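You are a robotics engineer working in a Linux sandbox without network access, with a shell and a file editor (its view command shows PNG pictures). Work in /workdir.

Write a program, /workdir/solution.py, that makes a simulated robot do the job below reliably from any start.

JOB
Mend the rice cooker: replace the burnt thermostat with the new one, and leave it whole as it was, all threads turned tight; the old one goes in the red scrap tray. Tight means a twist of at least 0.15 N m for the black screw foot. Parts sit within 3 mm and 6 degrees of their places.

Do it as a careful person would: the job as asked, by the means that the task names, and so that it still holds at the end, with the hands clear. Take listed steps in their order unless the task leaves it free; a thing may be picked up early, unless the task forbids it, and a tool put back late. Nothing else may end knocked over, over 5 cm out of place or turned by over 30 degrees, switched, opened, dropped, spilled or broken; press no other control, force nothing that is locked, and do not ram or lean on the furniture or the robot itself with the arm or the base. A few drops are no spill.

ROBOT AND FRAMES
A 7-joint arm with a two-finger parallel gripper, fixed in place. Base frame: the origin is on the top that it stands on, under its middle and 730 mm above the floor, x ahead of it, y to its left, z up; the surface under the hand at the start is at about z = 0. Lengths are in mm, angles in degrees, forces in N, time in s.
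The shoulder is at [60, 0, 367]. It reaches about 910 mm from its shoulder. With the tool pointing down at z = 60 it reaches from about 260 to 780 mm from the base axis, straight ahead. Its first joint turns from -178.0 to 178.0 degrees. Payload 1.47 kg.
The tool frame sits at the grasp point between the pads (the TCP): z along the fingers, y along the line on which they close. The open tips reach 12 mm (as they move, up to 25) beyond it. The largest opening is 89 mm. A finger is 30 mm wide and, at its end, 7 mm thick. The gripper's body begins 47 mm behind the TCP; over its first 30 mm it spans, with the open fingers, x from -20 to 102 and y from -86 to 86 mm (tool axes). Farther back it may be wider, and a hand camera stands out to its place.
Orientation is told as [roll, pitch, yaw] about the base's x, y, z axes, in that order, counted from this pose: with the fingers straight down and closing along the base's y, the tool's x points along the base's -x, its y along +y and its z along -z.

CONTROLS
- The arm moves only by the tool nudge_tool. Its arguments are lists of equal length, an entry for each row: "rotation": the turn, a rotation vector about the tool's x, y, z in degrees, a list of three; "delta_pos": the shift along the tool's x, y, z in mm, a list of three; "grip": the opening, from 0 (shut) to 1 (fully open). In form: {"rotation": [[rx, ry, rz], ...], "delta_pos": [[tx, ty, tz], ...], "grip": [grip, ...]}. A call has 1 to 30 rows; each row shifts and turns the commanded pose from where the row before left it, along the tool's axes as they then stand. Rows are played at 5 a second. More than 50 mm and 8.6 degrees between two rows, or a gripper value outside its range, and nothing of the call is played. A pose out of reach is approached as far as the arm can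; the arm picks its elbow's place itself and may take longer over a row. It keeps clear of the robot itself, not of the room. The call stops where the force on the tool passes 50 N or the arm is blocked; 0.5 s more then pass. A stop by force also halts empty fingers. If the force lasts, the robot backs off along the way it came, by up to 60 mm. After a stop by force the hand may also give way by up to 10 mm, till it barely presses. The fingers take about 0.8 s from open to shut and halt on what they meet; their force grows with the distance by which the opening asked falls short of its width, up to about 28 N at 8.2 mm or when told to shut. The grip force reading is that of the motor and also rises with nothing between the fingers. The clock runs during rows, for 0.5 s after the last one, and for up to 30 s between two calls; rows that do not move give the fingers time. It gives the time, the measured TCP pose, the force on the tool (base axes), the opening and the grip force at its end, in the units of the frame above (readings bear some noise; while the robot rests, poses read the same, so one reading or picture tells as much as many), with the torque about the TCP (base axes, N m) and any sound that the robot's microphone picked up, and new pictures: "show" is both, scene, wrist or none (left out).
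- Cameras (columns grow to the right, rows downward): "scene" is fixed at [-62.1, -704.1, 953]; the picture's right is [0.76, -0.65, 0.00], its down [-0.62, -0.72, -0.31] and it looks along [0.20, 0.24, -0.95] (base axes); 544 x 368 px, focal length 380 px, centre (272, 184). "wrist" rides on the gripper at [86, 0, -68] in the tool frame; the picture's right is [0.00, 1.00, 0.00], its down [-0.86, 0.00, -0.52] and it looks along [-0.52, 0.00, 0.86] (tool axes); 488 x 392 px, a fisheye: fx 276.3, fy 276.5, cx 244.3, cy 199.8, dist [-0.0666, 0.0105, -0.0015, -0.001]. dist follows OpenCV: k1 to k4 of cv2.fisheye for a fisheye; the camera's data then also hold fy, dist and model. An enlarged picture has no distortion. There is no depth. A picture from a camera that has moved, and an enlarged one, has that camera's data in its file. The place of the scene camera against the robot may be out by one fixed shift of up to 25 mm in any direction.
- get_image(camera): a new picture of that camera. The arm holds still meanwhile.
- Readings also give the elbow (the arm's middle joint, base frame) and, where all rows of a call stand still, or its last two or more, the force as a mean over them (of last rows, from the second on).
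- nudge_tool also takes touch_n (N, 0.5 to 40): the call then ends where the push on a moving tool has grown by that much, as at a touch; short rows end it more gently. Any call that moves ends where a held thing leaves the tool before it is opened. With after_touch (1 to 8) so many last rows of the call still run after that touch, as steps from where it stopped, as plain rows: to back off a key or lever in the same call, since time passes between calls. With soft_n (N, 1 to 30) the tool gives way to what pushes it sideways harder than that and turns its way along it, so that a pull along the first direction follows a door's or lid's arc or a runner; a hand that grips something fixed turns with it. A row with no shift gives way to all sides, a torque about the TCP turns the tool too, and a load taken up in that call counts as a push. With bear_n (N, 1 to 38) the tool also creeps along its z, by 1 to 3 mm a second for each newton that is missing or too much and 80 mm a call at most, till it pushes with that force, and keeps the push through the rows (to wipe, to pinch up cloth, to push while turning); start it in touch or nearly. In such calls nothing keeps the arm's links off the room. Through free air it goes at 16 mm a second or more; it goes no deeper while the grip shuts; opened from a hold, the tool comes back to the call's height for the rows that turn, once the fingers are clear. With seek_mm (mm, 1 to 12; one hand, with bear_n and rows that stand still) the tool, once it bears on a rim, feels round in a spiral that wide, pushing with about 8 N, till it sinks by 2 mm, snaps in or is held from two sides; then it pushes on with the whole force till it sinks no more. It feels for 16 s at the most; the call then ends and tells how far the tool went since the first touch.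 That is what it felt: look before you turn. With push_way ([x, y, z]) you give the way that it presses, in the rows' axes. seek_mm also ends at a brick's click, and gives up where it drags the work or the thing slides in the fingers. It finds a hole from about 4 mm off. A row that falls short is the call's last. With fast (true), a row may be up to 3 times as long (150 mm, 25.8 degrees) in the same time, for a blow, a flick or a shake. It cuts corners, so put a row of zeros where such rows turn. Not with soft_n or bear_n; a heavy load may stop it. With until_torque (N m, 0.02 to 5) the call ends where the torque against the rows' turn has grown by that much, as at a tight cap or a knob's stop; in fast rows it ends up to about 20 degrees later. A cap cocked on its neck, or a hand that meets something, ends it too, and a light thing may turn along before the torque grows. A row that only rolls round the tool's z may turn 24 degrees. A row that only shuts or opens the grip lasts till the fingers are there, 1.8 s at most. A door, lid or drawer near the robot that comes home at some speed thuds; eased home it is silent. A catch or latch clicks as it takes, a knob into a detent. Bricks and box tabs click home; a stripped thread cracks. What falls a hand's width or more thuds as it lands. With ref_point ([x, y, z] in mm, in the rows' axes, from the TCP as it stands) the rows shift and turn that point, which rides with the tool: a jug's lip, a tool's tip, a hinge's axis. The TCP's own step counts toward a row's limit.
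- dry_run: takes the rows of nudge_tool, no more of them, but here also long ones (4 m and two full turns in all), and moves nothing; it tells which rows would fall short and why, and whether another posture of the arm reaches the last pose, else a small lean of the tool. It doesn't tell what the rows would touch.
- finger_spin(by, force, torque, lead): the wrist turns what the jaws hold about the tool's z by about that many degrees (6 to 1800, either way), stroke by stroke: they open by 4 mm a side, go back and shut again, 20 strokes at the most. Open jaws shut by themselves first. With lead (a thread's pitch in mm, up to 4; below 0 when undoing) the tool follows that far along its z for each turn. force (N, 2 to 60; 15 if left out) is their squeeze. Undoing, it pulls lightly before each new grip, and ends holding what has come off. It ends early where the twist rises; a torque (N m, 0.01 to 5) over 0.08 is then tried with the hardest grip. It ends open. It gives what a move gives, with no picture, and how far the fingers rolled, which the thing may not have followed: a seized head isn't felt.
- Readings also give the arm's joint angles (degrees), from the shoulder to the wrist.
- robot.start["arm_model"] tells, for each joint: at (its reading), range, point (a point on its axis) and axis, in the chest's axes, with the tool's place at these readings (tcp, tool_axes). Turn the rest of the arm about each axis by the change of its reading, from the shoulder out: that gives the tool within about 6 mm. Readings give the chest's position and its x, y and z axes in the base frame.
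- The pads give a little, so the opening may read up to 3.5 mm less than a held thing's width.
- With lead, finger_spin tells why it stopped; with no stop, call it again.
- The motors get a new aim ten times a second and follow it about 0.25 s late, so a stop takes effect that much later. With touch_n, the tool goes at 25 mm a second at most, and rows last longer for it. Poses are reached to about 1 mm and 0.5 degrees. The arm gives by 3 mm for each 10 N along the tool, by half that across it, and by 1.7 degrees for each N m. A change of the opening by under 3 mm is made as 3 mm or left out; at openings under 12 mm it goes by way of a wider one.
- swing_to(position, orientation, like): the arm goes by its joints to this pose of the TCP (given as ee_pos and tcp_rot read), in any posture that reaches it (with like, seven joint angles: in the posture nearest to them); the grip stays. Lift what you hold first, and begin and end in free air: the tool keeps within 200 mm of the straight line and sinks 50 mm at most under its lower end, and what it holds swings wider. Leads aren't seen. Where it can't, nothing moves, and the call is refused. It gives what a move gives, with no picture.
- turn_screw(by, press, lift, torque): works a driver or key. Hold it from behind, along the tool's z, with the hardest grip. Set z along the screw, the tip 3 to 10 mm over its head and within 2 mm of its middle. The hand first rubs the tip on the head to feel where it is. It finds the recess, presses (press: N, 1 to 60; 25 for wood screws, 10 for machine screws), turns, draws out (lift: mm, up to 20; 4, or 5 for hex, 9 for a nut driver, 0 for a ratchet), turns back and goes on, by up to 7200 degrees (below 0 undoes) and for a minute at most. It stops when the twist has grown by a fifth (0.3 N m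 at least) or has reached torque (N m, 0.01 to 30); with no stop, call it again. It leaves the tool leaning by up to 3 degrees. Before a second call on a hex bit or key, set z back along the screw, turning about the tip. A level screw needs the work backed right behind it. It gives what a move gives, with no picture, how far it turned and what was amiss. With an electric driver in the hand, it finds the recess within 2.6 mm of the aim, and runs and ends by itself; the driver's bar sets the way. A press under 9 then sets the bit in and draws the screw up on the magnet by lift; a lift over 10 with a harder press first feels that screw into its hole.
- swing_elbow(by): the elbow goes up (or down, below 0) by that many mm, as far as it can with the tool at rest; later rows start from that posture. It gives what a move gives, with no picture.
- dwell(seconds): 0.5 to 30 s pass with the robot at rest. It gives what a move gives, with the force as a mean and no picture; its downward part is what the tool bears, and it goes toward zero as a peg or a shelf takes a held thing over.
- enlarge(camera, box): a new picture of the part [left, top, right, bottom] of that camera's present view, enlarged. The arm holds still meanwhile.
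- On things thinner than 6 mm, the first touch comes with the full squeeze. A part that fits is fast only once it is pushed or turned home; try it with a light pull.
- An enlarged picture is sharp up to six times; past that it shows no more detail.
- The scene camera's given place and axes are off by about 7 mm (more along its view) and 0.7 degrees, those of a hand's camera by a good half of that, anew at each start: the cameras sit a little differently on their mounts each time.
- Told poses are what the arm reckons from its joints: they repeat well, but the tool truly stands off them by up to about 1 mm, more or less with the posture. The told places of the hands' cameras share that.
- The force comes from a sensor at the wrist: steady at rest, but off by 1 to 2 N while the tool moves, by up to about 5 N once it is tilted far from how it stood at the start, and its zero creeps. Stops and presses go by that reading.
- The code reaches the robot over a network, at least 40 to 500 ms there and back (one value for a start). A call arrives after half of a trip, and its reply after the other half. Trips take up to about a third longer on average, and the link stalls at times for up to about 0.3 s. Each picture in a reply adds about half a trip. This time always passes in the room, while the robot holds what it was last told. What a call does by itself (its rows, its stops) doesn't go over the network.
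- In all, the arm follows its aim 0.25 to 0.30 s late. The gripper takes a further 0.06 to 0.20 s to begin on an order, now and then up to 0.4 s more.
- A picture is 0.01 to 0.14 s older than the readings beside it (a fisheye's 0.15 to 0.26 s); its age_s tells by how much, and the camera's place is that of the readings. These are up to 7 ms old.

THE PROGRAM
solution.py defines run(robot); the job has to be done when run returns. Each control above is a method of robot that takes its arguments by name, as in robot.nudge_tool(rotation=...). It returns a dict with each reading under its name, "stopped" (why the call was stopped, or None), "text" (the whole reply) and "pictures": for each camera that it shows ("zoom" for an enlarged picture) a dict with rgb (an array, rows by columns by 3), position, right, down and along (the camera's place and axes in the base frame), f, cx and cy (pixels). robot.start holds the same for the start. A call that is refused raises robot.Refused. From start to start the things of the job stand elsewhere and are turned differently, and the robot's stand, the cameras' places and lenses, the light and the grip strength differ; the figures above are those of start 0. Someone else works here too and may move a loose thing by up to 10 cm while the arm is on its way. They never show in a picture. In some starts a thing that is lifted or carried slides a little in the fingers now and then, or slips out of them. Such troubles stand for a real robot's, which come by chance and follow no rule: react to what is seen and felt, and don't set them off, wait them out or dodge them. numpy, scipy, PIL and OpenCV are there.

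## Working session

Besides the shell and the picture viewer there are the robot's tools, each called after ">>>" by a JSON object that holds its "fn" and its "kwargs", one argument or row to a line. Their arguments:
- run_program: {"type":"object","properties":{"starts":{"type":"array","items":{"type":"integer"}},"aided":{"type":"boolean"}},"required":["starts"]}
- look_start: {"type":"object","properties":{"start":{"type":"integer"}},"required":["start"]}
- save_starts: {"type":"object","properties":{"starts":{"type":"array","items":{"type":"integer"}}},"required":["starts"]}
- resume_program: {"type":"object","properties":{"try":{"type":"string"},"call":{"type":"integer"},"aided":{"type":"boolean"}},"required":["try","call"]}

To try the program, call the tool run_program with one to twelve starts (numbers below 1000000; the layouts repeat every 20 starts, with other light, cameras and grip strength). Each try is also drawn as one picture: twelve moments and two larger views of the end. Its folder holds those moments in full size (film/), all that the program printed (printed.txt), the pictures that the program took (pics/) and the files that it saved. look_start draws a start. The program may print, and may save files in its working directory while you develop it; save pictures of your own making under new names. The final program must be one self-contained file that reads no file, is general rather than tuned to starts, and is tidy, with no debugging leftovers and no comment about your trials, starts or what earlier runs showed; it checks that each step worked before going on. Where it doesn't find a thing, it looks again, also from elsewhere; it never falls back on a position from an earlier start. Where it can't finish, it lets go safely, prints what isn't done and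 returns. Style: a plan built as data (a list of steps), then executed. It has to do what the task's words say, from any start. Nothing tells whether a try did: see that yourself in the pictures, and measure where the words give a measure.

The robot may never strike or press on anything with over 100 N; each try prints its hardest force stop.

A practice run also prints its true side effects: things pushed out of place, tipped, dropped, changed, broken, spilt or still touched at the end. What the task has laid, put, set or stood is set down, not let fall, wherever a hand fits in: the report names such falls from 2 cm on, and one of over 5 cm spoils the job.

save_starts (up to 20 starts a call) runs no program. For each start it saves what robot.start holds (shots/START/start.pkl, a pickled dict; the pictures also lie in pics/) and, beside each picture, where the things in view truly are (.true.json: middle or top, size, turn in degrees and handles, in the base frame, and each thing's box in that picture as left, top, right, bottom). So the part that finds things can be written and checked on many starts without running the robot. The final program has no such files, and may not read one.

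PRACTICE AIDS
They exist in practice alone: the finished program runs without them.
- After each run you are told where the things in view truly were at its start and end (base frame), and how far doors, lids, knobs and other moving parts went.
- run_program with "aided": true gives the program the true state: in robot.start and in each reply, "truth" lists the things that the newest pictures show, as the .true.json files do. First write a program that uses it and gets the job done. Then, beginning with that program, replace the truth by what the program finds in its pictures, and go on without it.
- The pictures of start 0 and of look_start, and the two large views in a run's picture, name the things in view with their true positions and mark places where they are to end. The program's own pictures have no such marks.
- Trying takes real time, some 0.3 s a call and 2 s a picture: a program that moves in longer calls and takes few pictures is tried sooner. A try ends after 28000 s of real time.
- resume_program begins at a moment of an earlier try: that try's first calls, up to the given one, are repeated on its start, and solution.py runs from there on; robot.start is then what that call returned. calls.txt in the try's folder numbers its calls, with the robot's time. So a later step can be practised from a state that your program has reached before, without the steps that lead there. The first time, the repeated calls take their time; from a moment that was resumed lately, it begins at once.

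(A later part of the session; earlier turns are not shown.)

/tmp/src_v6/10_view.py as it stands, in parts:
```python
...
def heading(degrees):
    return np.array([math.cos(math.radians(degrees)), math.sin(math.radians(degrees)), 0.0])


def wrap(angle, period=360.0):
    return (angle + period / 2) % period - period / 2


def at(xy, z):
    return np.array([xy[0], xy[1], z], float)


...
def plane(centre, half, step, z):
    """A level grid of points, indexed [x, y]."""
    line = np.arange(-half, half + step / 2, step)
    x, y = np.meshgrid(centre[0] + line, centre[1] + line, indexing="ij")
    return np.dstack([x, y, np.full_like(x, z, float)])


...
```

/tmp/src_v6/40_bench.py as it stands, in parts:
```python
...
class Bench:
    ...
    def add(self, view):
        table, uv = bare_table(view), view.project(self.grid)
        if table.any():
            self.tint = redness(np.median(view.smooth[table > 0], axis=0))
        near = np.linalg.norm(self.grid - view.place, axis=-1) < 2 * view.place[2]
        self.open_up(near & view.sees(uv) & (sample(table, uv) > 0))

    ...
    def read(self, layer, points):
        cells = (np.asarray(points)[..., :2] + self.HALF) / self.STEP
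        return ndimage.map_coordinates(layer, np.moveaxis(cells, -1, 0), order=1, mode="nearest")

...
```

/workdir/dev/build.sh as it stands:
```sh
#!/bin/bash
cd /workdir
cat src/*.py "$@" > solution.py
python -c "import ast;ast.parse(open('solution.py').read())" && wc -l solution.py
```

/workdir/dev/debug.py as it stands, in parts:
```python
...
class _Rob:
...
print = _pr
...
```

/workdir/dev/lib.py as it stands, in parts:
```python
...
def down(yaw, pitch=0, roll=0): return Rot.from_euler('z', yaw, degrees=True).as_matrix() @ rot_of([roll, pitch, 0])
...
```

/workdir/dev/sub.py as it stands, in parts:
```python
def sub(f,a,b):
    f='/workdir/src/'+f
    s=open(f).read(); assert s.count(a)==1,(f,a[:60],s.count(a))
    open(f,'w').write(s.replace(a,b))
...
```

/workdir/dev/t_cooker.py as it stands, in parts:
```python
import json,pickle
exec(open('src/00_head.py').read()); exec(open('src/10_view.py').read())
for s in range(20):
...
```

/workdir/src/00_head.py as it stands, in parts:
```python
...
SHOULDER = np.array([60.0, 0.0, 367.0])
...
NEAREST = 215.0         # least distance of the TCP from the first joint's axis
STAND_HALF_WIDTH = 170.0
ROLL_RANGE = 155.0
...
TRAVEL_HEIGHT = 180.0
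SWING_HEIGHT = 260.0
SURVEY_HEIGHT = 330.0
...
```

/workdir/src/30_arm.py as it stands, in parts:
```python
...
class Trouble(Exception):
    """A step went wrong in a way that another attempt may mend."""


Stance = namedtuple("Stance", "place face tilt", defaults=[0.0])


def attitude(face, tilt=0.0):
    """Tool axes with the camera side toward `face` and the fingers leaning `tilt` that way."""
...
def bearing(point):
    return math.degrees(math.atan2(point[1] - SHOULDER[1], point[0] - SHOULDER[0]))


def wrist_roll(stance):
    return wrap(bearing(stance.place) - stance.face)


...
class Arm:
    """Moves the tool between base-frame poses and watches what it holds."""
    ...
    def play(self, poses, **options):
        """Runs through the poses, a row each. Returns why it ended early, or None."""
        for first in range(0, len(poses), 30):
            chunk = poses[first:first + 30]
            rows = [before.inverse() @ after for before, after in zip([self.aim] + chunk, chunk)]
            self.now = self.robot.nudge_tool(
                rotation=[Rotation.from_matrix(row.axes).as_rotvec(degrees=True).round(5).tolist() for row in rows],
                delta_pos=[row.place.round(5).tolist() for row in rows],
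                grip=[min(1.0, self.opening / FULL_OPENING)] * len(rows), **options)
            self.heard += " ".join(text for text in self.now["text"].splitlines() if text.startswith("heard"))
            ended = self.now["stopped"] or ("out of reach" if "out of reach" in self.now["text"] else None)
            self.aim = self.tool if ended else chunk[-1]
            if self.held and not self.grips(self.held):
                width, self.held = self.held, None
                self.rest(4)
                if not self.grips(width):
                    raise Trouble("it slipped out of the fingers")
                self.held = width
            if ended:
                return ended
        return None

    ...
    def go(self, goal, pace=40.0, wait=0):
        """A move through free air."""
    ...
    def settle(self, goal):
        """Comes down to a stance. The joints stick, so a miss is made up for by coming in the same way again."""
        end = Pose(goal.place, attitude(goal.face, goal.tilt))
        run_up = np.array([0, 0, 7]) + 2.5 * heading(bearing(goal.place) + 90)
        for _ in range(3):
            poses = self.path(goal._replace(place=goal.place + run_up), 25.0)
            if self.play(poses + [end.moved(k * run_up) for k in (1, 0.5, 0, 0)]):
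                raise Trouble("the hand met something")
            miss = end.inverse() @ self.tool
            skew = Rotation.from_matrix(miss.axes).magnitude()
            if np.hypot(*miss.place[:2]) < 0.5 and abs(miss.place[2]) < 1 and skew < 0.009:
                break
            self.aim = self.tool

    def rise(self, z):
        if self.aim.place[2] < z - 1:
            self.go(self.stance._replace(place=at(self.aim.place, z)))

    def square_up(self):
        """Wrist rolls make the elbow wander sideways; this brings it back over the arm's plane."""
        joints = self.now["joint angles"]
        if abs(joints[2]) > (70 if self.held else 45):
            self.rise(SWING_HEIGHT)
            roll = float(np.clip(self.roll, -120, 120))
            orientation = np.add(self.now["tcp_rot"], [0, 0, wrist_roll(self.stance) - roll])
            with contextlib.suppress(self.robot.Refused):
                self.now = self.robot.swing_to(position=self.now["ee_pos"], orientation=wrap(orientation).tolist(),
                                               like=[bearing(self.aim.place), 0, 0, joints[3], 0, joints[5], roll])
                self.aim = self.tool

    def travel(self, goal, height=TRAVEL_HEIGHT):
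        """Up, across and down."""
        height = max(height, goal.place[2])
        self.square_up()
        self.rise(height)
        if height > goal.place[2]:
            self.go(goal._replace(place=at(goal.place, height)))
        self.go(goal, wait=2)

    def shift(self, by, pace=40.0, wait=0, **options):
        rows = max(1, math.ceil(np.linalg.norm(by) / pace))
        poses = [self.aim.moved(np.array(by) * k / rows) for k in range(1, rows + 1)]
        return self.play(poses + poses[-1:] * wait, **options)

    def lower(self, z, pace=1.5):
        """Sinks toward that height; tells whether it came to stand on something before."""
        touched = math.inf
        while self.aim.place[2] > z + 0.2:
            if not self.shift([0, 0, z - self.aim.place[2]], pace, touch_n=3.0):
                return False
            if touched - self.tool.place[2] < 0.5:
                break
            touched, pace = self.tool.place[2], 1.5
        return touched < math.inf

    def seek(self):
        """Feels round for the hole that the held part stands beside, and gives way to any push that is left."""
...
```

```bash
cd /workdir && grep -n -E "#1(4[5-9]|5[0-9]|6[0-9]|7[0-5]) |!!" runs/035_start234/log.txt | cut -c1-230 | head -60; cat runs/039*/printed.txt
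```

```text
171:   #145 nudge n1 t288 p[237.4 -328.1 146.1] r[0.3 0.0 26.2] F[-0.4 1.2 0.3] Tz0.0 w27.9 g28.1 j3 79 j7 120   
172:   #146 nudge n11 t292 p[237.2 -328.0 146.8] r[0.1 0.2 -71.1] F[-1.9 1.9 0.4] Tz-0.02 w27.9 g27.7 j3 90 j7 -120   
173:   #147 nudge n3 t293 p[237.2 -328.0 146.8] r[0.2 0.2 -71.2] F[-2.3 0.8 -5.0] Tz0.03 w27.9 g28.0 j3 90 j7 -120   
174:   #148 nudge n1 t294 p[237.2 -328.0 146.8] r[0.3 0.2 -71.2] F[-3.7 1.7 -2.5] Tz0.02 w27.9 g28.4 j3 90 j7 -120   
175:   #149 nudge n1 t296 p[237.1 -328.2 146.8] r[0.4 0.2 -71.2] F[-0.3 0.0 -0.2] Tz0.0 w38.1 g0.1 j3 90 j7 -120   
176:   #150 nudge n12 t299 p[237.8 -328.4 145.6] r[0.2 -0.2 25.1] F[-0.1 -0.1 -0.1] Tz0.01 w38.1 g0.1 j3 79 j7 121   
177:   #151 nudge n1 t301 p[237.6 -327.7 145.5] r[0.3 -0.2 25.5] F[-0.4 0.7 0.6] Tz0.03 w27.5 g28.2 j3 80 j7 121   
178:   #152 nudge n12 t304 p[237.6 -328.4 147.4] r[-0.1 0.0 -70.7] F[-0.2 0.3 -0.4] Tz0.0 w27.5 g27.9 j3 90 j7 -120   
179:   #153 nudge n3 t306 p[237.4 -328.9 148.9] r[-0.1 0.0 -70.8] F[0.2 -0.0 -0.2] Tz0.0 w27.5 g27.8 j3 90 j7 -120   
180:   #154 nudge n3 t307 p[237.4 -328.6 150.7] r[-0.1 0.0 -70.8] F[0.1 -0.1 -0.3] Tz0.0 w27.5 g28.1 j3 90 j7 -120   
181:   #155 nudge n4 t309 p[237.4 -328.3 167.7] r[-0.1 0.0 -70.8] F[0.2 -0.2 -0.2] Tz0.0 w27.5 g28.2 j3 93 j7 -121 {'touch_n': 38}  
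184:   #156 nudge n3 t311 p[237.4 -327.9 264.7] r[-0.1 0.0 -70.8] F[0.1 -0.3 0.0] Tz0.01 w27.5 g27.3 j3 110 j7 -125   
185:   #157 nudge n21 t315 p[78.8 -290.6 207.9] r[0.3 -0.1 -179.7] F[0.3 0.1 -0.2] Tz0.01 w27.5 g28.6 j3 114 j7 -26   out of reach, approached as far as the arm can: row 15 (row 15: joint 1, 2 at its end (1 is at the shoulder); sh
186:!! take_off foot 2: the arm didn't get there (out of reach)
190:   #158 nudge n2 t317 p[78.8 -290.8 260.2] r[0.0 -0.2 -179.6] F[0.2 0.0 -0.3] Tz0.01 w27.5 g28.0 j3 122 j7 -24   
191:   #159 nudge n7 t319 p[53.2 -285.4 235.3] r[-0.2 -0.2 162.9] F[0.0 -0.1 -0.2] Tz0.0 w27.5 g27.8 j3 121 j7 -10   out of reach, approached as far as the arm can: row 3 (row 3: joint 1, 2 at its end (1 is at the shoulder); short
192:!!   setting it down: the arm didn't get there (out of reach)
193:   #160 nudge n30 t320 p[54.0 -286.1 232.6] r[-0.2 -0.2 163.0] F[0.2 -0.2 -0.3] Tz0.0 w27.5 g27.5 j3 120 j7 -10 {'touch_n': 3.0}  out of reach, approached as far as the arm can: row 2 (row 2: joint 1, 2 at its end (1 is at the
194:   #161 nudge n30 t322 p[55.3 -287.2 227.9] r[-0.2 -0.7 163.0] F[-0.3 0.2 -0.3] Tz0.01 w27.5 g28.1 j3 119 j7 -10 {'touch_n': 3.0}  out of reach, approached as far as the arm can: row 5 (row 5: joint 1, 2 at its end (1 is at th
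195:   #162 nudge n30 t324 p[56.3 -288.9 223.3] r[-0.6 -1.2 162.9] F[-0.1 0.0 -0.1] Tz0.01 w27.5 g27.7 j3 118 j7 -10 {'touch_n': 3.0}  out of reach, approached as far as the arm can: row 5 (row 5: joint 1, 2 at its end (1 is at th
196:   #163 nudge n30 t326 p[57.5 -290.0 219.3] r[-0.6 -1.2 162.9] F[0.2 -0.2 -0.4] Tz0.01 w27.5 g28.1 j3 117 j7 -10 {'touch_n': 3.0}  out of reach, approached as far as the arm can: row 5 (row 5: joint 1, 2 at its end (1 is at th
197:   #164 nudge n30 t328 p[59.7 -290.7 214.1] r[-0.5 -1.7 162.9] F[0.0 0.1 -0.2] Tz0.0 w27.5 g27.6 j3 116 j7 -10 {'touch_n': 3.0}  out of reach, approached as far as the arm can: row 5 (row 5: joint 1, 2 at its end (1 is at the 
198:   #165 nudge n30 t330 p[60.9 -291.7 210.2] r[-1.0 -1.7 162.9] F[-0.3 0.1 0.1] Tz0.01 w27.5 g27.6 j3 115 j7 -10 {'touch_n': 3.0}  out of reach, approached as far as the arm can: row 5 (row 5: joint 1, 2 at its end (1 is at the
199:   #166 nudge n30 t332 p[61.9 -293.3 205.0] r[-1.0 -2.2 162.9] F[-0.2 -0.4 -0.3] Tz0.01 w27.5 g28.3 j3 114 j7 -10 {'touch_n': 3.0}  out of reach, approached as far as the arm can: row 5 (row 5: joint 1, 2 at its end (1 is at t
200:   #167 nudge n30 t334 p[63.1 -293.4 200.2] r[-1.0 -2.7 162.9] F[0.0 -0.5 -0.2] Tz0.01 w27.5 g27.7 j3 113 j7 -10 {'touch_n': 3.0}  out of reach, approached as far as the arm can: row 5 (row 5: joint 1, 2 at its end (1 is at th
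201:   #168 nudge n30 t336 p[64.0 -295.0 195.6] r[-1.5 -2.8 162.9] F[0.0 -0.2 -0.3] Tz0.01 w27.5 g28.1 j3 112 j7 -10 {'touch_n': 3.0}  out of reach, approached as far as the arm can: row 5 (row 5: joint 1, 2 at its end (1 is at th
202:   #169 nudge n30 t338 p[66.4 -295.4 191.1] r[-1.5 -3.3 162.9] F[-0.3 -0.2 0.0] Tz0.01 w27.5 g27.1 j3 111 j7 -10 {'touch_n': 3.0}  out of reach, approached as far as the arm can: row 5 (row 5: joint 1, 2 at its end (1 is at th
203:   #170 nudge n30 t340 p[67.4 -296.3 184.1] r[-1.5 -3.3 162.9] F[0.0 0.0 0.1] Tz0.01 w27.5 g28.3 j3 109 j7 -10 {'touch_n': 3.0}  out of reach, approached as far as the arm can: row 6 (row 6: joint 1, 2 at its end (1 is at the 
204:   #171 nudge n30 t342 p[69.5 -297.8 177.8] r[-1.4 -3.8 162.9] F[0.0 -0.2 -0.2] Tz0.01 w27.5 g28.4 j3 108 j7 -10 {'touch_n': 3.0}  out of reach, approached as far as the arm can: row 6 (row 6: joint 1, 2 at its end (1 is at th
205:   #172 nudge n30 t344 p[70.8 -299.2 172.3] r[-1.9 -4.3 162.9] F[0.0 -0.5 -0.2] Tz0.01 w27.5 g27.8 j3 106 j7 -10 {'touch_n': 3.0}  out of reach, approached as far as the arm can: row 6 (row 6: joint 1, 2 at its end (1 is at th
206:   #173 nudge n30 t347 p[72.2 -299.9 165.4] r[-1.9 -4.8 162.9] F[0.0 -0.2 -0.3] Tz0.01 w27.5 g28.1 j3 105 j7 -10 {'touch_n': 3.0}  out of reach, approached as far as the arm can: row 6 (row 6: joint 1, 2 at its end (1 is at th
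207:   #174 nudge n30 t349 p[74.2 -301.9 159.2] r[-1.9 -4.8 162.9] F[-0.1 -0.1 -0.1] Tz0.01 w27.5 g28.0 j3 103 j7 -10 {'touch_n': 3.0}  out of reach, approached as far as the arm can: row 6 (row 6: joint 1, 2 at its end (1 is at t
208:   #175 nudge n30 t351 p[75.8 -302.3 153.2] r[-2.4 -5.4 162.9] F[-0.1 -0.6 -0.4] Tz0.01 w27.5 g27.9 j3 102 j7 -10 {'touch_n': 3.0}  out of reach, approached as far as the arm can: row 6 (row 6: joint 1, 2 at its end (1 is at t
501:!! put_in spring: the fingers didn't close on it
904:!! The rice cooker is mended.
906:!! cpu 24
start [237.5, -327.8, 264.9] [-0.1, 0.0, -70.8] [-155.0, 63.0, 110.0, 137.0, -58.0, 83.0, -125.0] [-150.1, -150.9, 515.0] 27.5 310.9 
out [317.5, -475.5, 328.5] [-0.1, 0.0, -70.8] [-123.0, 55.0, 93.0, 96.0, -55.0, 89.0, -136.0] [-27.0, -228.8, 535.0] 27.5 314.4 
elbow [317.6, -475.1, 328.6] [0.1, 0.3, -70.6] [-80.0, 14.0, 21.0, 100.0, -5.0, 67.0, -167.0] [98.9, -115.9, 638.2] 27.5 316.8 
elbow [317.5, -475.2, 328.4] [0.1, 0.4, -70.6] [-80.0, 15.0, 21.0, 99.0, -5.0, 67.0, -167.0] [98.9, -115.9, 638.2] 27.5 318.0 
there [-2.6, -271.6, 70.0] [0.2, 0.2, 159.9] [-107.0, 8.0, 3.0, 167.0, -2.0, 5.0, -82.0] [36.1, -89.0, 650.0] 27.5 326.4 
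```

```bash
cd /workdir && cp -r src /tmp/src_v7 && grep -n -B8 -A8 "out of reach" runs/032_start203/log.txt | cut -c1-260; python - <<'E'
exec(open('/workdir/dev/sub.py').read())
sub('30_arm.py','''    """A step went wrong in a way that another attempt may mend."""

''','''    """A step went wrong in a way that another attempt may mend."""


class OutOfReach(Trouble):
    """The joints ran out of travel on the way."""

''')
sub('30_arm.py','''        if ended:
            raise Trouble(f"the arm didn't get there ({ended})")
''','''        if ended:
            raise (OutOfReach if ended == "out of reach" else Trouble)(f"the arm didn't get there ({ended})")
''')
s=open('/workdir/src/30_arm.py').read()
a=s.index('    def square_up(self):'); b=s.index('    def shift(self, by')
new='''    def square_up(self):
        """Wrist rolls make the elbow wander sideways; this swings it back over the arm's plane."""
        self.rise(SWING_HEIGHT)
        joints, roll = self.now["joint angles"], float(np.clip(self.roll, -120, 120))
        orientation = np.add(self.now["tcp_rot"], [0, 0, wrist_roll(self.stance) - roll])
        with contextlib.suppress(self.robot.Refused):
            self.now = self.robot.swing_to(position=self.now["ee_pos"], orientation=wrap(orientation).tolist(),
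                                           like=[bearing(self.aim.place), 0, 0, joints[3], 0, joints[5], roll])
            self.aim = self.tool

    def lift_elbow(self):
        """Does the same with the tool at rest, for which the arm has to stand high and well stretched."""
        self.rise(SURVEY_HEIGHT)
        here, out = self.stance, bearing(self.aim.place)
        self.go(Stance(at(SHOULDER + STRETCHED * heading(out), SURVEY_HEIGHT), out, here.tilt))
        self.now = self.robot.swing_elbow(by=150)
        self.aim = self.tool
        self.go(here._replace(face=out))

    def cross(self, goal, height):
        """Up, across and down."""
        self.rise(height)
        if height > goal.place[2]:
            self.go(goal._replace(place=at(goal.place, height)))
        self.go(goal, wait=2)

    def travel(self, goal, height=TRAVEL_HEIGHT):
        """Crosses the bench, minding the elbow."""
        height = max(height, goal.place[2])
        if not self.held and abs(self.now["joint angles"][2]) > 45:
            self.square_up()
        try:
            self.cross(goal, height)
        except OutOfReach:
            self.lift_elbow()
            self.cross(goal, height)

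'''
open('/workdir/src/30_arm.py','w').write(s[:a]+new+s[b:])
sub('00_head.py','''STAND_HALF_WIDTH''','''STRETCHED = 540.0       # a distance from that axis at which the elbow swings freely
STAND_HALF_WIDTH''')
E
cat > /tmp/extra.py <<'E'


def run(robot):
    robot = _Rob(robot)
    def show(tag, o):
        print(tag, o['ee_pos'], o['tcp_rot'], np.round(o['joint angles']).tolist(), o['elbow'], o['grip_width'], o['t'], (o.get('stopped') or '')[:150])
    arm = Arm(robot); arm.opening = 15.5; arm.held = 27.5
    show('start', arm.now)
    arm.travel(Stance(at((-3, -270), 70), -20), 180); show('there', arm.now)
    print(open("log.txt").read())
E
dev/build.sh dev/debug.py /tmp/extra.py
```

```text
892- > scrap ['burnt thermostat']
893-   #702 nudge n8 t1150 p[681.9 -312.0 189.2] r[-0.2 0.1 -119.9] F[0.4 0.1 0.9] Tz0.0 w37.4 g0.0 j3 18 j7 -80   
894-   #703 enlarge [153, 0, 342, 189]
895-  SEE sight tray #703 share 0.90 red 0.86 ok [708.90 -263.49 0.00] yaw 172.6 lean 0.0 
896-   #704 enlarge [174, 13, 320, 159]
897-  SEE sight burnt #704 share 0.58 red 0.42 ok [709.11 -263.11 4.00] yaw 155.6 lean 0.0 
898-      alts burnt 0.58 new-lying 0.33 new-inv 0.56
899-!! The rice cooker is mended.
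900:   #705 nudge n4 t1153 p[680.2 -311.6 317.1] r[0.0 0.2 -119.9] F[0.2 0.3 0.6] Tz0.01 w37.4 g0.0 j3 17 j7 -84   out of reach, approached as far as the arm can: row 4 (row 4: the arm is stretched; short by 12.0 mm and 0.0 degrees)
901-!! cpu 28
1869 solution.py
```

>>> {"fn": "resume_program", "kwargs": {
  "try": "035_start234",
  "call": 156
}}

```text
start 234: the program crashed; ended at 327 s after 6 calls; force stops 0; side effects: cooker foot is still touched; picture: runs/040_start234/film.png
truly, at the start (base frame, mm): new thermostat middle [79.0, -542.0, 14.0], turned -18.0 degrees; cream base shell middle [267.0, -380.0, 107.0], turned -90.0 degrees; black screw foot middle [327.0, -380.0, 121.0], turned -90.0 degrees; black screw foot middle [237.0, -432.0, 121.0], turned -90.0 degrees; black screw foot middle [237.0, -328.0, 121.0], turned -90.0 degrees; scrap tray top [247.0, -567.0, 4.0], turned -129.0 degrees
truly, at the end (base frame, mm): new thermostat middle [79.0, -542.0, 14.0], turned -18.0 degrees; cream base shell middle [267.0, -380.0, 107.0], turned -90.0 degrees; black screw foot middle [97.0, -270.0, 10.0], turned -141.0 degrees; black screw foot middle [237.0, -432.0, 121.0], turned -90.0 degrees; black screw foot middle [37.0, -280.0, 235.0], turned -19.0 degrees; burnt thermostat middle [267.0, -380.0, 78.0], turned -90.0 degrees; scrap tray top [247.0, -567.0, 4.0], turned -129.0 degrees; short white header middle [197.0, -102.0, 18.0], turned -90.0 degrees; green round capacitor middle [251.0, -102.0, 25.0], turned 90.0 degrees; black round capacitor middle [197.0, -34.0, 22.0], turned 0.0 degrees; small teal transformer middle [251.0, -34.0, 22.0], turned -90.0 degrees; large brown capacitor middle [305.0, -34.0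, 32.0], turned 0.0 degrees; red scrap tray middle [247.0, -567.0, 13.0], turned -129.0 degrees; black round capacitor middle [359.0, -102.0, 22.0], turned -90.0 degrees
start [237.5, -327.8, 264.9] [-0.1, 0.0, -70.8] [-155.0, 63.0, 110.0, 137.0, -58.0, 83.0, -125.0] [-150.1, -150.9, 515.0] 27.5 310.9 
Traceback (most recent call last):
  File "solution.py", line 827, in travel
    self.cross(goal, height)
    ~~~~~~~~~~^^^^^^^^^^^^^^
  File "solution.py", line 818, in cross
    self.go(goal._replace(place=at(goal.place, height)))
    ~~~~~~~^^^^^^^^^^^^^^^^^^^^^^^^^^^^^^^^^^^^^^^^^^^^^
  File "solution.py", line 773, in go
    raise (OutOfReach if ended == "out of reach" else Trouble)(f"the arm didn't get there ({ended})")
<run_path>.OutOfReach: the arm didn't get there (out of reach)

During handling of the above exception, another exception occurred:

Traceback (most recent call last):
  File "solution.py", line 1868, in run
    arm.travel(Stance(at((-3, -270), 70), -20), 180); show('there', arm.now)
    ~~~~~~~~~~^^^^^^^^^^^^^^^^^^^^^^^^^^^^^^^^^^^^^^
  File "solution.py", line 830, in travel
    self.cross(goal, height)
    ~~~~~~~~~~^^^^^^^^^^^^^^
  File "solution.py", line 818, in cross
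    self.go(goal._replace(place=at(goal.place, height)))
    ~~~~~~~^^^^^^^^^^^^^^^^^^^^^^^^^^^^^^^^^^^^^^^^^^^^^
  File "solution.py", line 773, in go
    raise (OutOfReach if ended == "out of reach" else Trouble)(f"the arm didn't get there ({ended})")
<run_path>.OutOfReach: the arm didn't get there (out of reach)
```

```bash
cd /workdir && cat runs/040_start234/log.txt | cut -c1-420; cat runs/040_start234/calls.txt | tail -8 | cut -c1-300
```

```text
!! start [237.5, -327.8, 264.9] [-0.1, 0.0, -70.8] [-155.0, 63.0, 110.0, 137.0, -58.0, 83.0, -125.0] [-150.1, -150.9, 515.0] 27.5 310.9 
   #1 nudge n17 t314 p[76.8 -289.1 208.0] r[-0.5 -0.1 -158.3] F[0.1 -0.1 -0.1] Tz0.01 w27.5 g28.1 j3 114 j7 -47   out of reach, approached as far as the arm can: row 12 (row 12: joint 1, 2 at its end (1 is at the shoulder); short by 9.0 mm and 4.0 degrees)
   #2 nudge n4 t316 p[76.2 -288.8 330.7] r[0.0 -0.1 -158.2] F[0.3 -0.4 0.0] Tz0.0 w27.5 g28.2 j3 134 j7 -42   
   #3 nudge n14 t320 p[90.4 -539.5 329.8] r[0.1 -0.1 93.4] F[0.2 -0.3 0.1] Tz0.0 w27.5 g27.7 j3 110 j7 42   
   #4 swing n0 t322 p[90.1 -539.4 329.5] r[0.1 -0.1 93.5] F[0.1 -0.1 -0.1] Tz0.0 w27.5 g28.2 j3 77 j7 24 {'by': 150}  
   #5 nudge n7 t324 p[77.4 -288.4 330.1] r[-0.1 0.2 93.1] F[0.0 -0.2 -0.3] Tz0.01 w27.5 g28.3 j3 130 j7 60   
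   #6 nudge n9 t326 p[36.8 -279.7 252.8] r[-0.1 -0.2 128.1] F[0.2 -0.4 -0.2] Tz0.0 w27.5 g27.7 j3 125 j7 24   out of reach, approached as far as the arm can: row 5 (row 5: joint 1, 2 at its end (1 is at the shoulder); short by 7.0 mm and 2.0 degrees)
155 309.2 s nudge_tool
156 310.9 s nudge_tool
157 314.3 s nudge_tool
158 316.3 s nudge_tool
159 320.1 s nudge_tool
160 321.9 s swing_elbow
161 324.4 s nudge_tool
162 326.3 s nudge_tool
```

```bash
cd /workdir && python - <<'E'
exec(open('/workdir/dev/sub.py').read())
sub('30_arm.py','''        self.now = self.robot.swing_elbow(by=150)
''','''        for _ in range(3):
            self.now = self.robot.swing_elbow(by=150)
''')
E
dev/build.sh dev/debug.py /tmp/extra.py
```

```text
1870 solution.py
```

>>> {"fn": "resume_program", "kwargs": {
  "try": "035_start234",
  "call": 156
}}

```text
start 234: the program ran to its end; ended at 333 s after 9 calls; force stops 0; side effects: cooker foot is still touched; picture: runs/041_start234/film.png
truly, at the start (base frame, mm): new thermostat middle [79.0, -542.0, 14.0], turned -18.0 degrees; cream base shell middle [267.0, -380.0, 107.0], turned -90.0 degrees; black screw foot middle [327.0, -380.0, 121.0], turned -90.0 degrees; black screw foot middle [237.0, -432.0, 121.0], turned -90.0 degrees; black screw foot middle [237.0, -328.0, 121.0], turned -90.0 degrees; scrap tray top [247.0, -567.0, 4.0], turned -129.0 degrees
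truly, at the end (base frame, mm): new thermostat middle [79.0, -542.0, 14.0], turned -18.0 degrees; cream base shell middle [267.0, -380.0, 107.0], turned -90.0 degrees; black screw foot middle [97.0, -270.0, 10.0], turned -141.0 degrees; black screw foot middle [237.0, -432.0, 121.0], turned -90.0 degrees; black screw foot middle [-3.0, -271.0, 53.0], turned 13.0 degrees; scrap tray top [247.0, -567.0, 4.0], turned -129.0 degrees; short white header middle [197.0, -102.0, 18.0], turned -90.0 degrees; green round capacitor middle [251.0, -102.0, 25.0], turned 90.0 degrees; black round capacitor middle [197.0, -34.0, 22.0], turned 0.0 degrees; small teal transformer middle [251.0, -34.0, 22.0], turned -90.0 degrees; large brown capacitor middle [305.0, -34.0, 32.0], turned 0.0 degrees; red scrap tray middle [247.0, -567.0, 13.0], turned -129.0 degrees; black round capacitor middle [359.0, -102.0, 22.0], turned -90.0 degrees; yellow block capacitor middle [359.0, -34.0, 22.0], turned 0.0 degrees
start [237.5, -327.8, 264.9] [-0.1, 0.0, -70.8] [-155.0, 63.0, 110.0, 137.0, -58.0, 83.0, -125.0] [-150.1, -150.9, 515.0] 27.5 310.9 
there [-2.7, -270.4, 70.7] [0.0, -0.1, 160.0] [-89.0, 8.0, -11.0, 166.0, 13.0, 6.0, -92.0] [51.9, -91.2, 650.0] 27.5 332.6 
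!! start [237.5, -327.8, 264.9] [-0.1, 0.0, -70.8] [-155.0, 63.0, 110.0, 137.0, -58.0, 83.0, -125.0] [-150.1, -150.9, 515.0] 27.5 310.9 
   #1 nudge n17 t314 p[76.8 -289.1 208.0] r[-0.5 -0.1 -158.3] F[0.1 -0.1 -0.1] Tz0.01 w27.5 g28.1 j3 114 j7 -47   out of reach, approached as far as the arm can: row 12 (row 12: joint 1, 2 at its end (1 is at the shoulder); short by 9.0 mm and 4.0 degrees)
   #2 nudge n4 t316 p[76.4 -288.8 330.7] r[0.0 -0.3 -158.2] F[0.2 -0.1 -0.1] Tz0.0 w27.5 g28.2 j3 134 j7 -41   
   #3 nudge n14 t320 p[90.6 -539.8 329.5] r[0.0 -0.2 93.4] F[0.3 -0.1 0.0] Tz0.0 w27.5 g27.7 j3 110 j7 42   
   #4 swing n0 t322 p[90.5 -538.9 329.7] r[-0.1 -0.2 93.5] F[0.0 0.0 -0.1] Tz0.0 w27.5 g27.8 j3 77 j7 24 {'by': 150}  
   #5 swing n0 t324 p[90.8 -539.4 330.0] r[-0.1 -0.1 93.6] F[0.2 0.1 -0.1] Tz0.01 w27.5 g28.3 j3 45 j7 9 {'by': 150}  out of reach, approached as far as the arm can: row 1
   #6 swing n0 t325 p[90.7 -539.2 330.0] r[0.0 -0.1 93.6] F[0.3 -0.2 -0.4] Tz0.01 w27.5 g27.7 j3 16 j7 3 {'by': 150}  out of reach, approached as far as the arm can: row 1
   #7 nudge n7 t328 p[77.3 -288.0 328.8] r[0.0 0.1 93.1] F[0.3 0.0 0.0] Tz0.0 w27.5 g27.9 j3 11 j7 -6   
   #8 nudge n9 t331 p[-2.2 -268.9 178.6] r[0.0 0.0 160.1] F[0.1 0.3 -0.2] Tz0.01 w27.5 g28.0 j3 -13 j7 -77   
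   #9 nudge n5 t333 p[-2.7 -270.4 70.7] r[0.0 -0.1 160.0] F[-0.1 -0.6 -0.5] Tz0.01 w27.5 g27.7 j3 -11 j7 -92   
!! there [-2.7, -270.4, 70.7] [0.0, -0.1, 160.0] [-89.0, 8.0, -11.0, 166.0, 13.0, 6.0, -92.0] [51.9, -91.2, 650.0] 27.5 332.6
```

```bash
cd /workdir && dev/build.sh && awk 'length>120{print FILENAME": "FNR}' solution.py; python -m pyflakes solution.py 2>&1 | head; grep -n -i -E "open\(|pickle|truth|debug|trial|start [0-9]" solution.py; grep -n "print(" solution.py; cp solution.py /tmp/solution_v8.py; cp -r src /tmp/src_v8
```

```text
1720 solution.py
python3.13: No module named pyflakes
359:        trial = apply(x)
360:        return np.concatenate([((view.project(trial.carry(points)) - found) * normal).sum(1) / view.slack(trial.place)
1657:            print(f"  setting it down: {trouble}")
1678:                print(f"{action} {name}: {trouble}")
1716:            print("Not done:", "; ".join(f"{action} {name}" for action, name in PLAN[number:]))
1719:        print("The rice cooker is mended.")
```

>>> {"fn": "run_program", "kwargs": {
  "starts": [235,236,237,238,239,240,241,242,243,244,245,246]
}}

```text
start 235: the program ran to its end; ended at 1124 s after 691 calls; force stops 0; side effects: none; picture: runs/042_start235/film.png
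truly, at the start (base frame, mm): new thermostat middle [631.0, 147.0, 14.0], turned 47.0 degrees; cream base shell middle [430.0, 267.0, 107.0], turned 0.0 degrees; black screw foot middle [430.0, 327.0, 121.0], turned 0.0 degrees; black screw foot middle [482.0, 237.0, 121.0], turned 0.0 degrees; black screw foot middle [378.0, 237.0, 121.0], turned 0.0 degrees; scrap tray top [686.0, 291.0, 4.0], turned 179.0 degrees
truly, at the end (base frame, mm): cream base shell middle [431.0, 267.0, 107.0], turned 0.0 degrees; black screw foot middle [430.0, 327.0, 122.0], turned -28.0 degrees; black screw foot middle [482.0, 237.0, 122.0], turned -25.0 degrees; black screw foot middle [378.0, 237.0, 122.0], turned 114.0 degrees; burnt thermostat middle [686.0, 291.0, 18.0], turned -91.0 degrees; scrap tray top [686.0, 291.0, 4.0], turned 179.0 degrees; red scrap tray middle [686.0, 291.0, 13.0], turned 179.0 degrees; rice cooker leaflet middle [489.0, 488.0, 133.0], turned -1.0 degrees
take_off foot 3: it slipped out of the fingers
The rice cooker is mended.

start 236: the program ran to its end; ended at 1114 s after 647 calls; force stops 0; side effects: none; picture: runs/042_start236/film.png
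truly, at the start (base frame, mm): new thermostat middle [113.0, -548.0, 14.0], turned 82.0 degrees; cream base shell middle [217.0, -280.0, 107.0], turned -90.0 degrees; metal bridge middle [217.0, -280.0, 103.0], turned -90.0 degrees; black screw foot middle [277.0, -280.0, 121.0], turned -90.0 degrees; black screw foot middle [187.0, -332.0, 121.0], turned -90.0 degrees; black screw foot middle [187.0, -228.0, 121.0], turned -90.0 degrees; burnt thermostat middle [217.0, -280.0, 78.0], turned -90.0 degrees; scrap tray top [232.0, -457.0, 4.0], turned -176.0 degrees; large yellow transformer middle [363.0, -2.0, 27.0], turned 90.0 degrees; black round capacitor middle [309.0, -2.0, 22.0], turned -90.0 degrees; finned heat sink middle [365.0, 66.0, 28.0], turned -90.0 degrees; rice cooker leaflet middle [524.0, -413.0, 133.0], turned -89.0 degrees; yellow block capacitor middle [309.0, 66.0, 22.0], turned 0.0 degrees; large brown capacitor middle [255.0, 66.0, 32.0], turned 0.0 degrees; green round capacitor middle [201.0, -2.0, 25.0], turned 90.0 degrees; small teal transformer middle [201.0, 66.0, 22.0], turned -90.0 degrees
truly, at the end (base frame, mm): cream base shell middle [217.0, -280.0, 107.0], turned -90.0 degrees; black screw foot middle [277.0, -280.0, 122.0], turned 29.0 degrees; black screw foot middle [187.0, -332.0, 122.0], turned -171.0 degrees; black screw foot middle [187.0, -228.0, 122.0], turned 125.0 degrees; burnt thermostat middle [246.0, -456.0, 18.0], turned -85.0 degrees; scrap tray top [232.0, -457.0, 4.0], turned -176.0 degrees; red scrap tray middle [232.0, -457.0, 13.0], turned -176.0 degrees; rice cooker leaflet middle [524.0, -413.0, 133.0], turned -89.0 degrees
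put_in new thermostat: the fingers didn't close on it
The rice cooker is mended.

start 237: the program ran to its end; ended at 1111 s after 688 calls; force stops 0; side effects: none; picture: runs/042_start237/film.png
truly, at the start (base frame, mm): new thermostat middle [63.0, -666.0, 14.0], turned 174.0 degrees; cream base shell middle [267.0, -380.0, 107.0], turned -90.0 degrees; black screw foot middle [327.0, -380.0, 121.0], turned -90.0 degrees; black screw foot middle [237.0, -432.0, 121.0], turned -90.0 degrees; black screw foot middle [237.0, -328.0, 121.0], turned -90.0 degrees; scrap tray top [355.0, -536.0, 4.0], turned 36.0 degrees
truly, at the end (base frame, mm): cream base shell middle [268.0, -380.0, 107.0], turned -90.0 degrees; black screw foot middle [327.0, -380.0, 122.0], turned 86.0 degrees; black screw foot middle [237.0, -432.0, 122.0], turned 77.0 degrees; black screw foot middle [237.0, -328.0, 122.0], turned -41.0 degrees; burnt thermostat middle [355.0, -535.0, 18.0], turned -53.0 degrees; scrap tray top [355.0, -536.0, 4.0], turned 36.0 degrees; rice cooker leaflet middle [566.0, -479.0, 133.0], turned -86.0 degrees; red scrap tray middle [355.0, -536.0, 13.0], turned 36.0 degrees
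screw_on foot 3: the fingers didn't close on it
The rice cooker is mended.

start 238: the program ran to its end; ended at 1035 s after 662 calls; force stops 0; side effects: none; picture: runs/042_start238/film.png
truly, at the start (base frame, mm): new thermostat middle [64.0, -416.0, 14.0], turned -151.0 degrees; cream base shell middle [267.0, -230.0, 107.0], turned -90.0 degrees; black screw foot middle [327.0, -230.0, 121.0], turned -90.0 degrees; black screw foot middle [237.0, -282.0, 121.0], turned -90.0 degrees; black screw foot middle [237.0, -178.0, 121.0], turned -90.0 degrees; scrap tray top [238.0, -541.0, 4.0], turned -20.0 degrees; rice cooker leaflet middle [530.0, -401.0, 133.0], turned -102.0 degrees
truly, at the end (base frame, mm): cream base shell middle [266.0, -231.0, 107.0], turned -90.0 degrees; black screw foot middle [327.0, -230.0, 122.0], turned 165.0 degrees; black screw foot middle [237.0, -282.0, 122.0], turned 52.0 degrees; black screw foot middle [237.0, -178.0, 122.0], turned -120.0 degrees; burnt thermostat middle [237.0, -540.0, 18.0], turned -109.0 degrees; scrap tray top [238.0, -541.0, 4.0], turned -20.0 degrees; red scrap tray middle [238.0, -541.0, 13.0], turned -20.0 degrees; rice cooker leaflet middle [530.0, -401.0, 133.0], turned -102.0 degrees
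The rice cooker is mended.

start 239: the program ran to its end; ended at 1193 s after 665 calls; force stops 0; side effects: none; picture: runs/042_start239/film.png
truly, at the start (base frame, mm): new thermostat middle [657.0, -505.0, 14.0], turned -131.0 degrees; cream base shell middle [493.0, -186.0, 107.0], turned -45.0 degrees; black screw foot middle [535.0, -143.0, 121.0], turned -45.0 degrees; black screw foot middle [508.0, -244.0, 121.0], turned -45.0 degrees; black screw foot middle [435.0, -170.0, 121.0], turned -45.0 degrees; scrap tray top [509.0, -380.0, 4.0], turned 127.0 degrees
truly, at the end (base frame, mm): cream base shell middle [494.0, -186.0, 107.0], turned -45.0 degrees; metal bridge middle [493.0, -186.0, 103.0], turned -45.0 degrees; black screw foot middle [535.0, -143.0, 122.0], turned -177.0 degrees; black screw foot middle [508.0, -244.0, 122.0], turned -64.0 degrees; black screw foot middle [435.0, -170.0, 122.0], turned 138.0 degrees; burnt thermostat middle [508.0, -381.0, 18.0], turned 37.0 degrees; scrap tray top [510.0, -381.0, 4.0], turned 127.0 degrees; red scrap tray middle [510.0, -381.0, 13.0], turned 127.0 degrees
The rice cooker is mended.

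start 240: the program ran to its end; ended at 1006 s after 660 calls; force stops 0; side effects: none; picture: runs/042_start240/film.png
truly, at the start (base frame, mm): new thermostat middle [178.0, -780.0, 14.0], turned -49.0 degrees; cream base shell middle [217.0, -380.0, 107.0], turned -90.0 degrees; black screw foot middle [277.0, -380.0, 121.0], turned -90.0 degrees; black screw foot middle [187.0, -432.0, 121.0], turned -90.0 degrees; black screw foot middle [187.0, -328.0, 121.0], turned -90.0 degrees; scrap tray top [276.0, -610.0, 4.0], turned 0.0 degrees
truly, at the end (base frame, mm): cream base shell middle [217.0, -380.0, 107.0], turned -90.0 degrees; black screw foot middle [277.0, -380.0, 122.0], turned -57.0 degrees; black screw foot middle [187.0, -432.0, 122.0], turned -48.0 degrees; black screw foot middle [187.0, -328.0, 122.0], turned -146.0 degrees; burnt thermostat middle [276.0, -609.0, 18.0], turned -89.0 degrees; scrap tray top [276.0, -610.0, 4.0], turned 0.0 degrees; red scrap tray middle [276.0, -610.0, 13.0], turned 0.0 degrees; rice cooker leaflet middle [501.0, -554.0, 133.0], turned -95.0 degrees
take_off shell: it slipped out of the fingers
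The rice cooker is mended.

start 241: the program ran to its end; ended at 977 s after 640 calls; force stops 0; side effects: none; picture: runs/042_start241/film.png
truly, at the start (base frame, mm): new thermostat middle [719.0, 57.0, 14.0], turned -44.0 degrees; cream base shell middle [480.0, 217.0, 107.0], turned 0.0 degrees; black screw foot middle [480.0, 277.0, 121.0], turned 0.0 degrees; black screw foot middle [532.0, 187.0, 121.0], turned 0.0 degrees; black screw foot middle [428.0, 187.0, 121.0], turned 0.0 degrees; scrap tray top [824.0, 143.0, 4.0], turned 175.0 degrees; green round capacitor middle [202.0, 201.0, 25.0], turned 180.0 degrees; black round capacitor middle [202.0, 309.0, 22.0], turned 0.0 degrees; large yellow transformer middle [202.0, 363.0, 27.0], turned -180.0 degrees; short white header middle [202.0, 147.0, 18.0], turned 0.0 degrees; large brown capacitor middle [134.0, 255.0, 32.0], turned 90.0 degrees
truly, at the end (base frame, mm): cream base shell middle [480.0, 217.0, 107.0], turned 0.0 degrees; black screw foot middle [480.0, 277.0, 122.0], turned 9.0 degrees; black screw foot middle [532.0, 187.0, 122.0], turned -12.0 degrees; black screw foot middle [428.0, 187.0, 122.0], turned -72.0 degrees; burnt thermostat middle [805.0, 147.0, 18.0], turned -9.0 degrees; scrap tray top [824.0, 143.0, 4.0], turned 174.0 degrees; red scrap tray middle [824.0, 143.0, 13.0], turned 174.0 degrees
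The rice cooker is mended.

start 242: the program ran to its end; ended at 1002 s after 627 calls; force stops 0; side effects: none; picture: runs/042_start242/film.png
truly, at the start (base frame, mm): new thermostat middle [411.0, -354.0, 14.0], turned -77.0 degrees; cream base shell middle [267.0, -230.0, 107.0], turned -90.0 degrees; black screw foot middle [327.0, -230.0, 121.0], turned -90.0 degrees; black screw foot middle [237.0, -282.0, 121.0], turned -90.0 degrees; black screw foot middle [237.0, -178.0, 121.0], turned -90.0 degrees; scrap tray top [231.0, -591.0, 4.0], turned -8.0 degrees; rice cooker leaflet middle [572.0, -369.0, 133.0], turned -92.0 degrees; black round capacitor middle [359.0, 48.0, 22.0], turned -90.0 degrees; large yellow transformer middle [413.0, 48.0, 27.0], turned 90.0 degrees
truly, at the end (base frame, mm): cream base shell middle [268.0, -231.0, 107.0], turned -90.0 degrees; black screw foot middle [327.0, -230.0, 122.0], turned 163.0 degrees; black screw foot middle [237.0, -282.0, 122.0], turned 90.0 degrees; black screw foot middle [237.0, -178.0, 122.0], turned 108.0 degrees; burnt thermostat middle [230.0, -591.0, 18.0], turned -99.0 degrees; scrap tray top [231.0, -591.0, 4.0], turned -8.0 degrees; red scrap tray middle [231.0, -591.0, 13.0], turned -8.0 degrees; rice cooker leaflet middle [572.0, -369.0, 133.0], turned -92.0 degrees
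The rice cooker is mended.

start 243: the program ran to its end; ended at 1705 s after 973 calls; force stops 0; side effects: cooker burnt was dropped, not set down; picture: runs/042_start243/film.png
truly, at the start (base frame, mm): new thermostat middle [579.0, -288.0, 14.0], turned 42.0 degrees; cream base shell middle [493.0, -115.0, 107.0], turned -45.0 degrees; black screw foot middle [535.0, -73.0, 121.0], turned -45.0 degrees; black screw foot middle [508.0, -173.0, 121.0], turned -45.0 degrees; black screw foot middle [435.0, -100.0, 121.0], turned -45.0 degrees; scrap tray top [710.0, -263.0, 4.0], turned 173.0 degrees; red scrap tray middle [710.0, -263.0, 13.0], turned 173.0 degrees
truly, at the end (base frame, mm): new thermostat middle [493.0, -115.0, 78.0], turned 45.0 degrees; coil spring middle [493.0, -115.0, 92.0], turned -53.0 degrees; cream base shell middle [312.0, -246.0, 19.0], turned -80.0 degrees; metal bridge middle [366.0, -270.0, 28.0], turned -84.0 degrees; black screw foot middle [483.0, 85.0, 10.0], turned 129.0 degrees; black screw foot middle [372.0, -385.0, 10.0], turned 6.0 degrees; black screw foot middle [563.0, -366.0, 10.0], turned -39.0 degrees; burnt thermostat middle [573.0, -333.0, 14.0], turned -79.0 degrees; scrap tray top [710.0, -263.0, 4.0], turned 173.0 degrees; rice cooker leaflet middle [776.0, -30.0, 133.0], turned -50.0 degrees; red scrap tray middle [710.0, -263.0, 13.0], turned 173.0 degrees
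take_off bridge: it slipped out of the fingers
clip_on bridge: the hand can't get at it
clip_on bridge: the hand can't get at it
clip_on bridge: it is nowhere to be seen
clip_on bridge: it is nowhere to be seen
clip_on bridge: it is nowhere to be seen
clip_on bridge: it is nowhere to be seen
clip_on bridge: it is nowhere to be seen
Not done: clip_on bridge; put_in shell; screw_on foot 1; screw_on foot 2; screw_on foot 3; scrap burnt thermostat

start 244: the program ran to its end; ended at 1015 s after 617 calls; force stops 0; side effects: none; picture: runs/042_start244/film.png
truly, at the start (base frame, mm): new thermostat middle [134.0, -578.0, 14.0], turned -134.0 degrees; cream base shell middle [267.0, -330.0, 107.0], turned -90.0 degrees; metal bridge middle [267.0, -330.0, 103.0], turned -90.0 degrees; black screw foot middle [327.0, -330.0, 121.0], turned -90.0 degrees; black screw foot middle [237.0, -382.0, 121.0], turned -90.0 degrees; black screw foot middle [237.0, -278.0, 121.0], turned -90.0 degrees; burnt thermostat middle [267.0, -330.0, 78.0], turned -90.0 degrees; scrap tray top [280.0, -543.0, 4.0], turned -19.0 degrees; large yellow transformer middle [413.0, -52.0, 27.0], turned 90.0 degrees; black round capacitor middle [359.0, -52.0, 22.0], turned -90.0 degrees; finned heat sink middle [415.0, 16.0, 28.0], turned -90.0 degrees; yellow block capacitor middle [359.0, 16.0, 22.0], turned 0.0 degrees; large brown capacitor middle [305.0, 16.0, 32.0], turned 0.0 degrees; green round capacitor middle [251.0, -52.0, 25.0], turned 90.0 degrees; small teal transformer middle [251.0, 16.0, 22.0], turned -90.0 degrees; short white header middle [197.0, -52.0, 18.0], turned -90.0 degrees
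truly, at the end (base frame, mm): cream base shell middle [267.0, -330.0, 107.0], turned -90.0 degrees; black screw foot middle [327.0, -330.0, 122.0], turned 70.0 degrees; black screw foot middle [237.0, -382.0, 122.0], turned 12.0 degrees; black screw foot middle [237.0, -278.0, 122.0], turned -168.0 degrees; burnt thermostat middle [280.0, -544.0, 18.0], turned -109.0 degrees; scrap tray top [280.0, -543.0, 4.0], turned -19.0 degrees; red scrap tray middle [280.0, -543.0, 13.0], turned -19.0 degrees; rice cooker leaflet middle [547.0, -513.0, 133.0], turned -98.0 degrees
The rice cooker is mended.

start 245: the program ran to its end; ended at 1018 s after 620 calls; force stops 0; side effects: none; picture: runs/042_start245/film.png
truly, at the start (base frame, mm): new thermostat middle [191.0, -554.0, 14.0], turned 142.0 degrees; cream base shell middle [217.0, -280.0, 107.0], turned -90.0 degrees; metal bridge middle [217.0, -280.0, 103.0], turned -90.0 degrees; black screw foot middle [277.0, -280.0, 121.0], turned -90.0 degrees; black screw foot middle [187.0, -332.0, 121.0], turned -90.0 degrees; black screw foot middle [187.0, -228.0, 121.0], turned -90.0 degrees; burnt thermostat middle [217.0, -280.0, 78.0], turned -90.0 degrees; scrap tray top [80.0, -435.0, 4.0], turned 58.0 degrees; large yellow transformer middle [363.0, -2.0, 27.0], turned 90.0 degrees; black round capacitor middle [309.0, -2.0, 22.0], turned -90.0 degrees; finned heat sink middle [365.0, 66.0, 28.0], turned -90.0 degrees; yellow block capacitor middle [309.0, 66.0, 22.0], turned 0.0 degrees; large brown capacitor middle [255.0, 66.0, 32.0], turned 0.0 degrees; green round capacitor middle [201.0, -2.0, 25.0], turned 90.0 degrees; rice cooker leaflet middle [452.0, -485.0, 133.0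], turned -92.0 degrees
truly, at the end (base frame, mm): cream base shell middle [217.0, -280.0, 107.0], turned -90.0 degrees; black screw foot middle [277.0, -280.0, 122.0], turned 40.0 degrees; black screw foot middle [187.0, -332.0, 122.0], turned 58.0 degrees; black screw foot middle [187.0, -228.0, 122.0], turned -144.0 degrees; burnt thermostat middle [80.0, -435.0, 18.0], turned -31.0 degrees; scrap tray top [80.0, -435.0, 4.0], turned 58.0 degrees; red scrap tray middle [80.0, -435.0, 13.0], turned 58.0 degrees; rice cooker leaflet middle [452.0, -485.0, 133.0], turned -92.0 degrees
The rice cooker is mended.

start 246: the program ran to its end; ended at 989 s after 646 calls; force stops 0; side effects: none; picture: runs/042_start246/film.png
truly, at the start (base frame, mm): new thermostat middle [131.0, -515.0, 14.0], turned -5.0 degrees; cream base shell middle [267.0, -380.0, 107.0], turned -90.0 degrees; black screw foot middle [327.0, -380.0, 121.0], turned -90.0 degrees; black screw foot middle [237.0, -432.0, 121.0], turned -90.0 degrees; black screw foot middle [237.0, -328.0, 121.0], turned -90.0 degrees; scrap tray top [107.0, -722.0, 4.0], turned -5.0 degrees
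truly, at the end (base frame, mm): cream base shell middle [268.0, -381.0, 107.0], turned -90.0 degrees; black screw foot middle [327.0, -380.0, 122.0], turned -93.0 degrees; black screw foot middle [237.0, -432.0, 122.0], turned -153.0 degrees; black screw foot middle [237.0, -328.0, 122.0], turned -164.0 degrees; burnt thermostat middle [107.0, -721.0, 18.0], turned -95.0 degrees; scrap tray top [107.0, -722.0, 4.0], turned -5.0 degrees; red scrap tray middle [107.0, -722.0, 13.0], turned -5.0 degrees
The rice cooker is mended.
```

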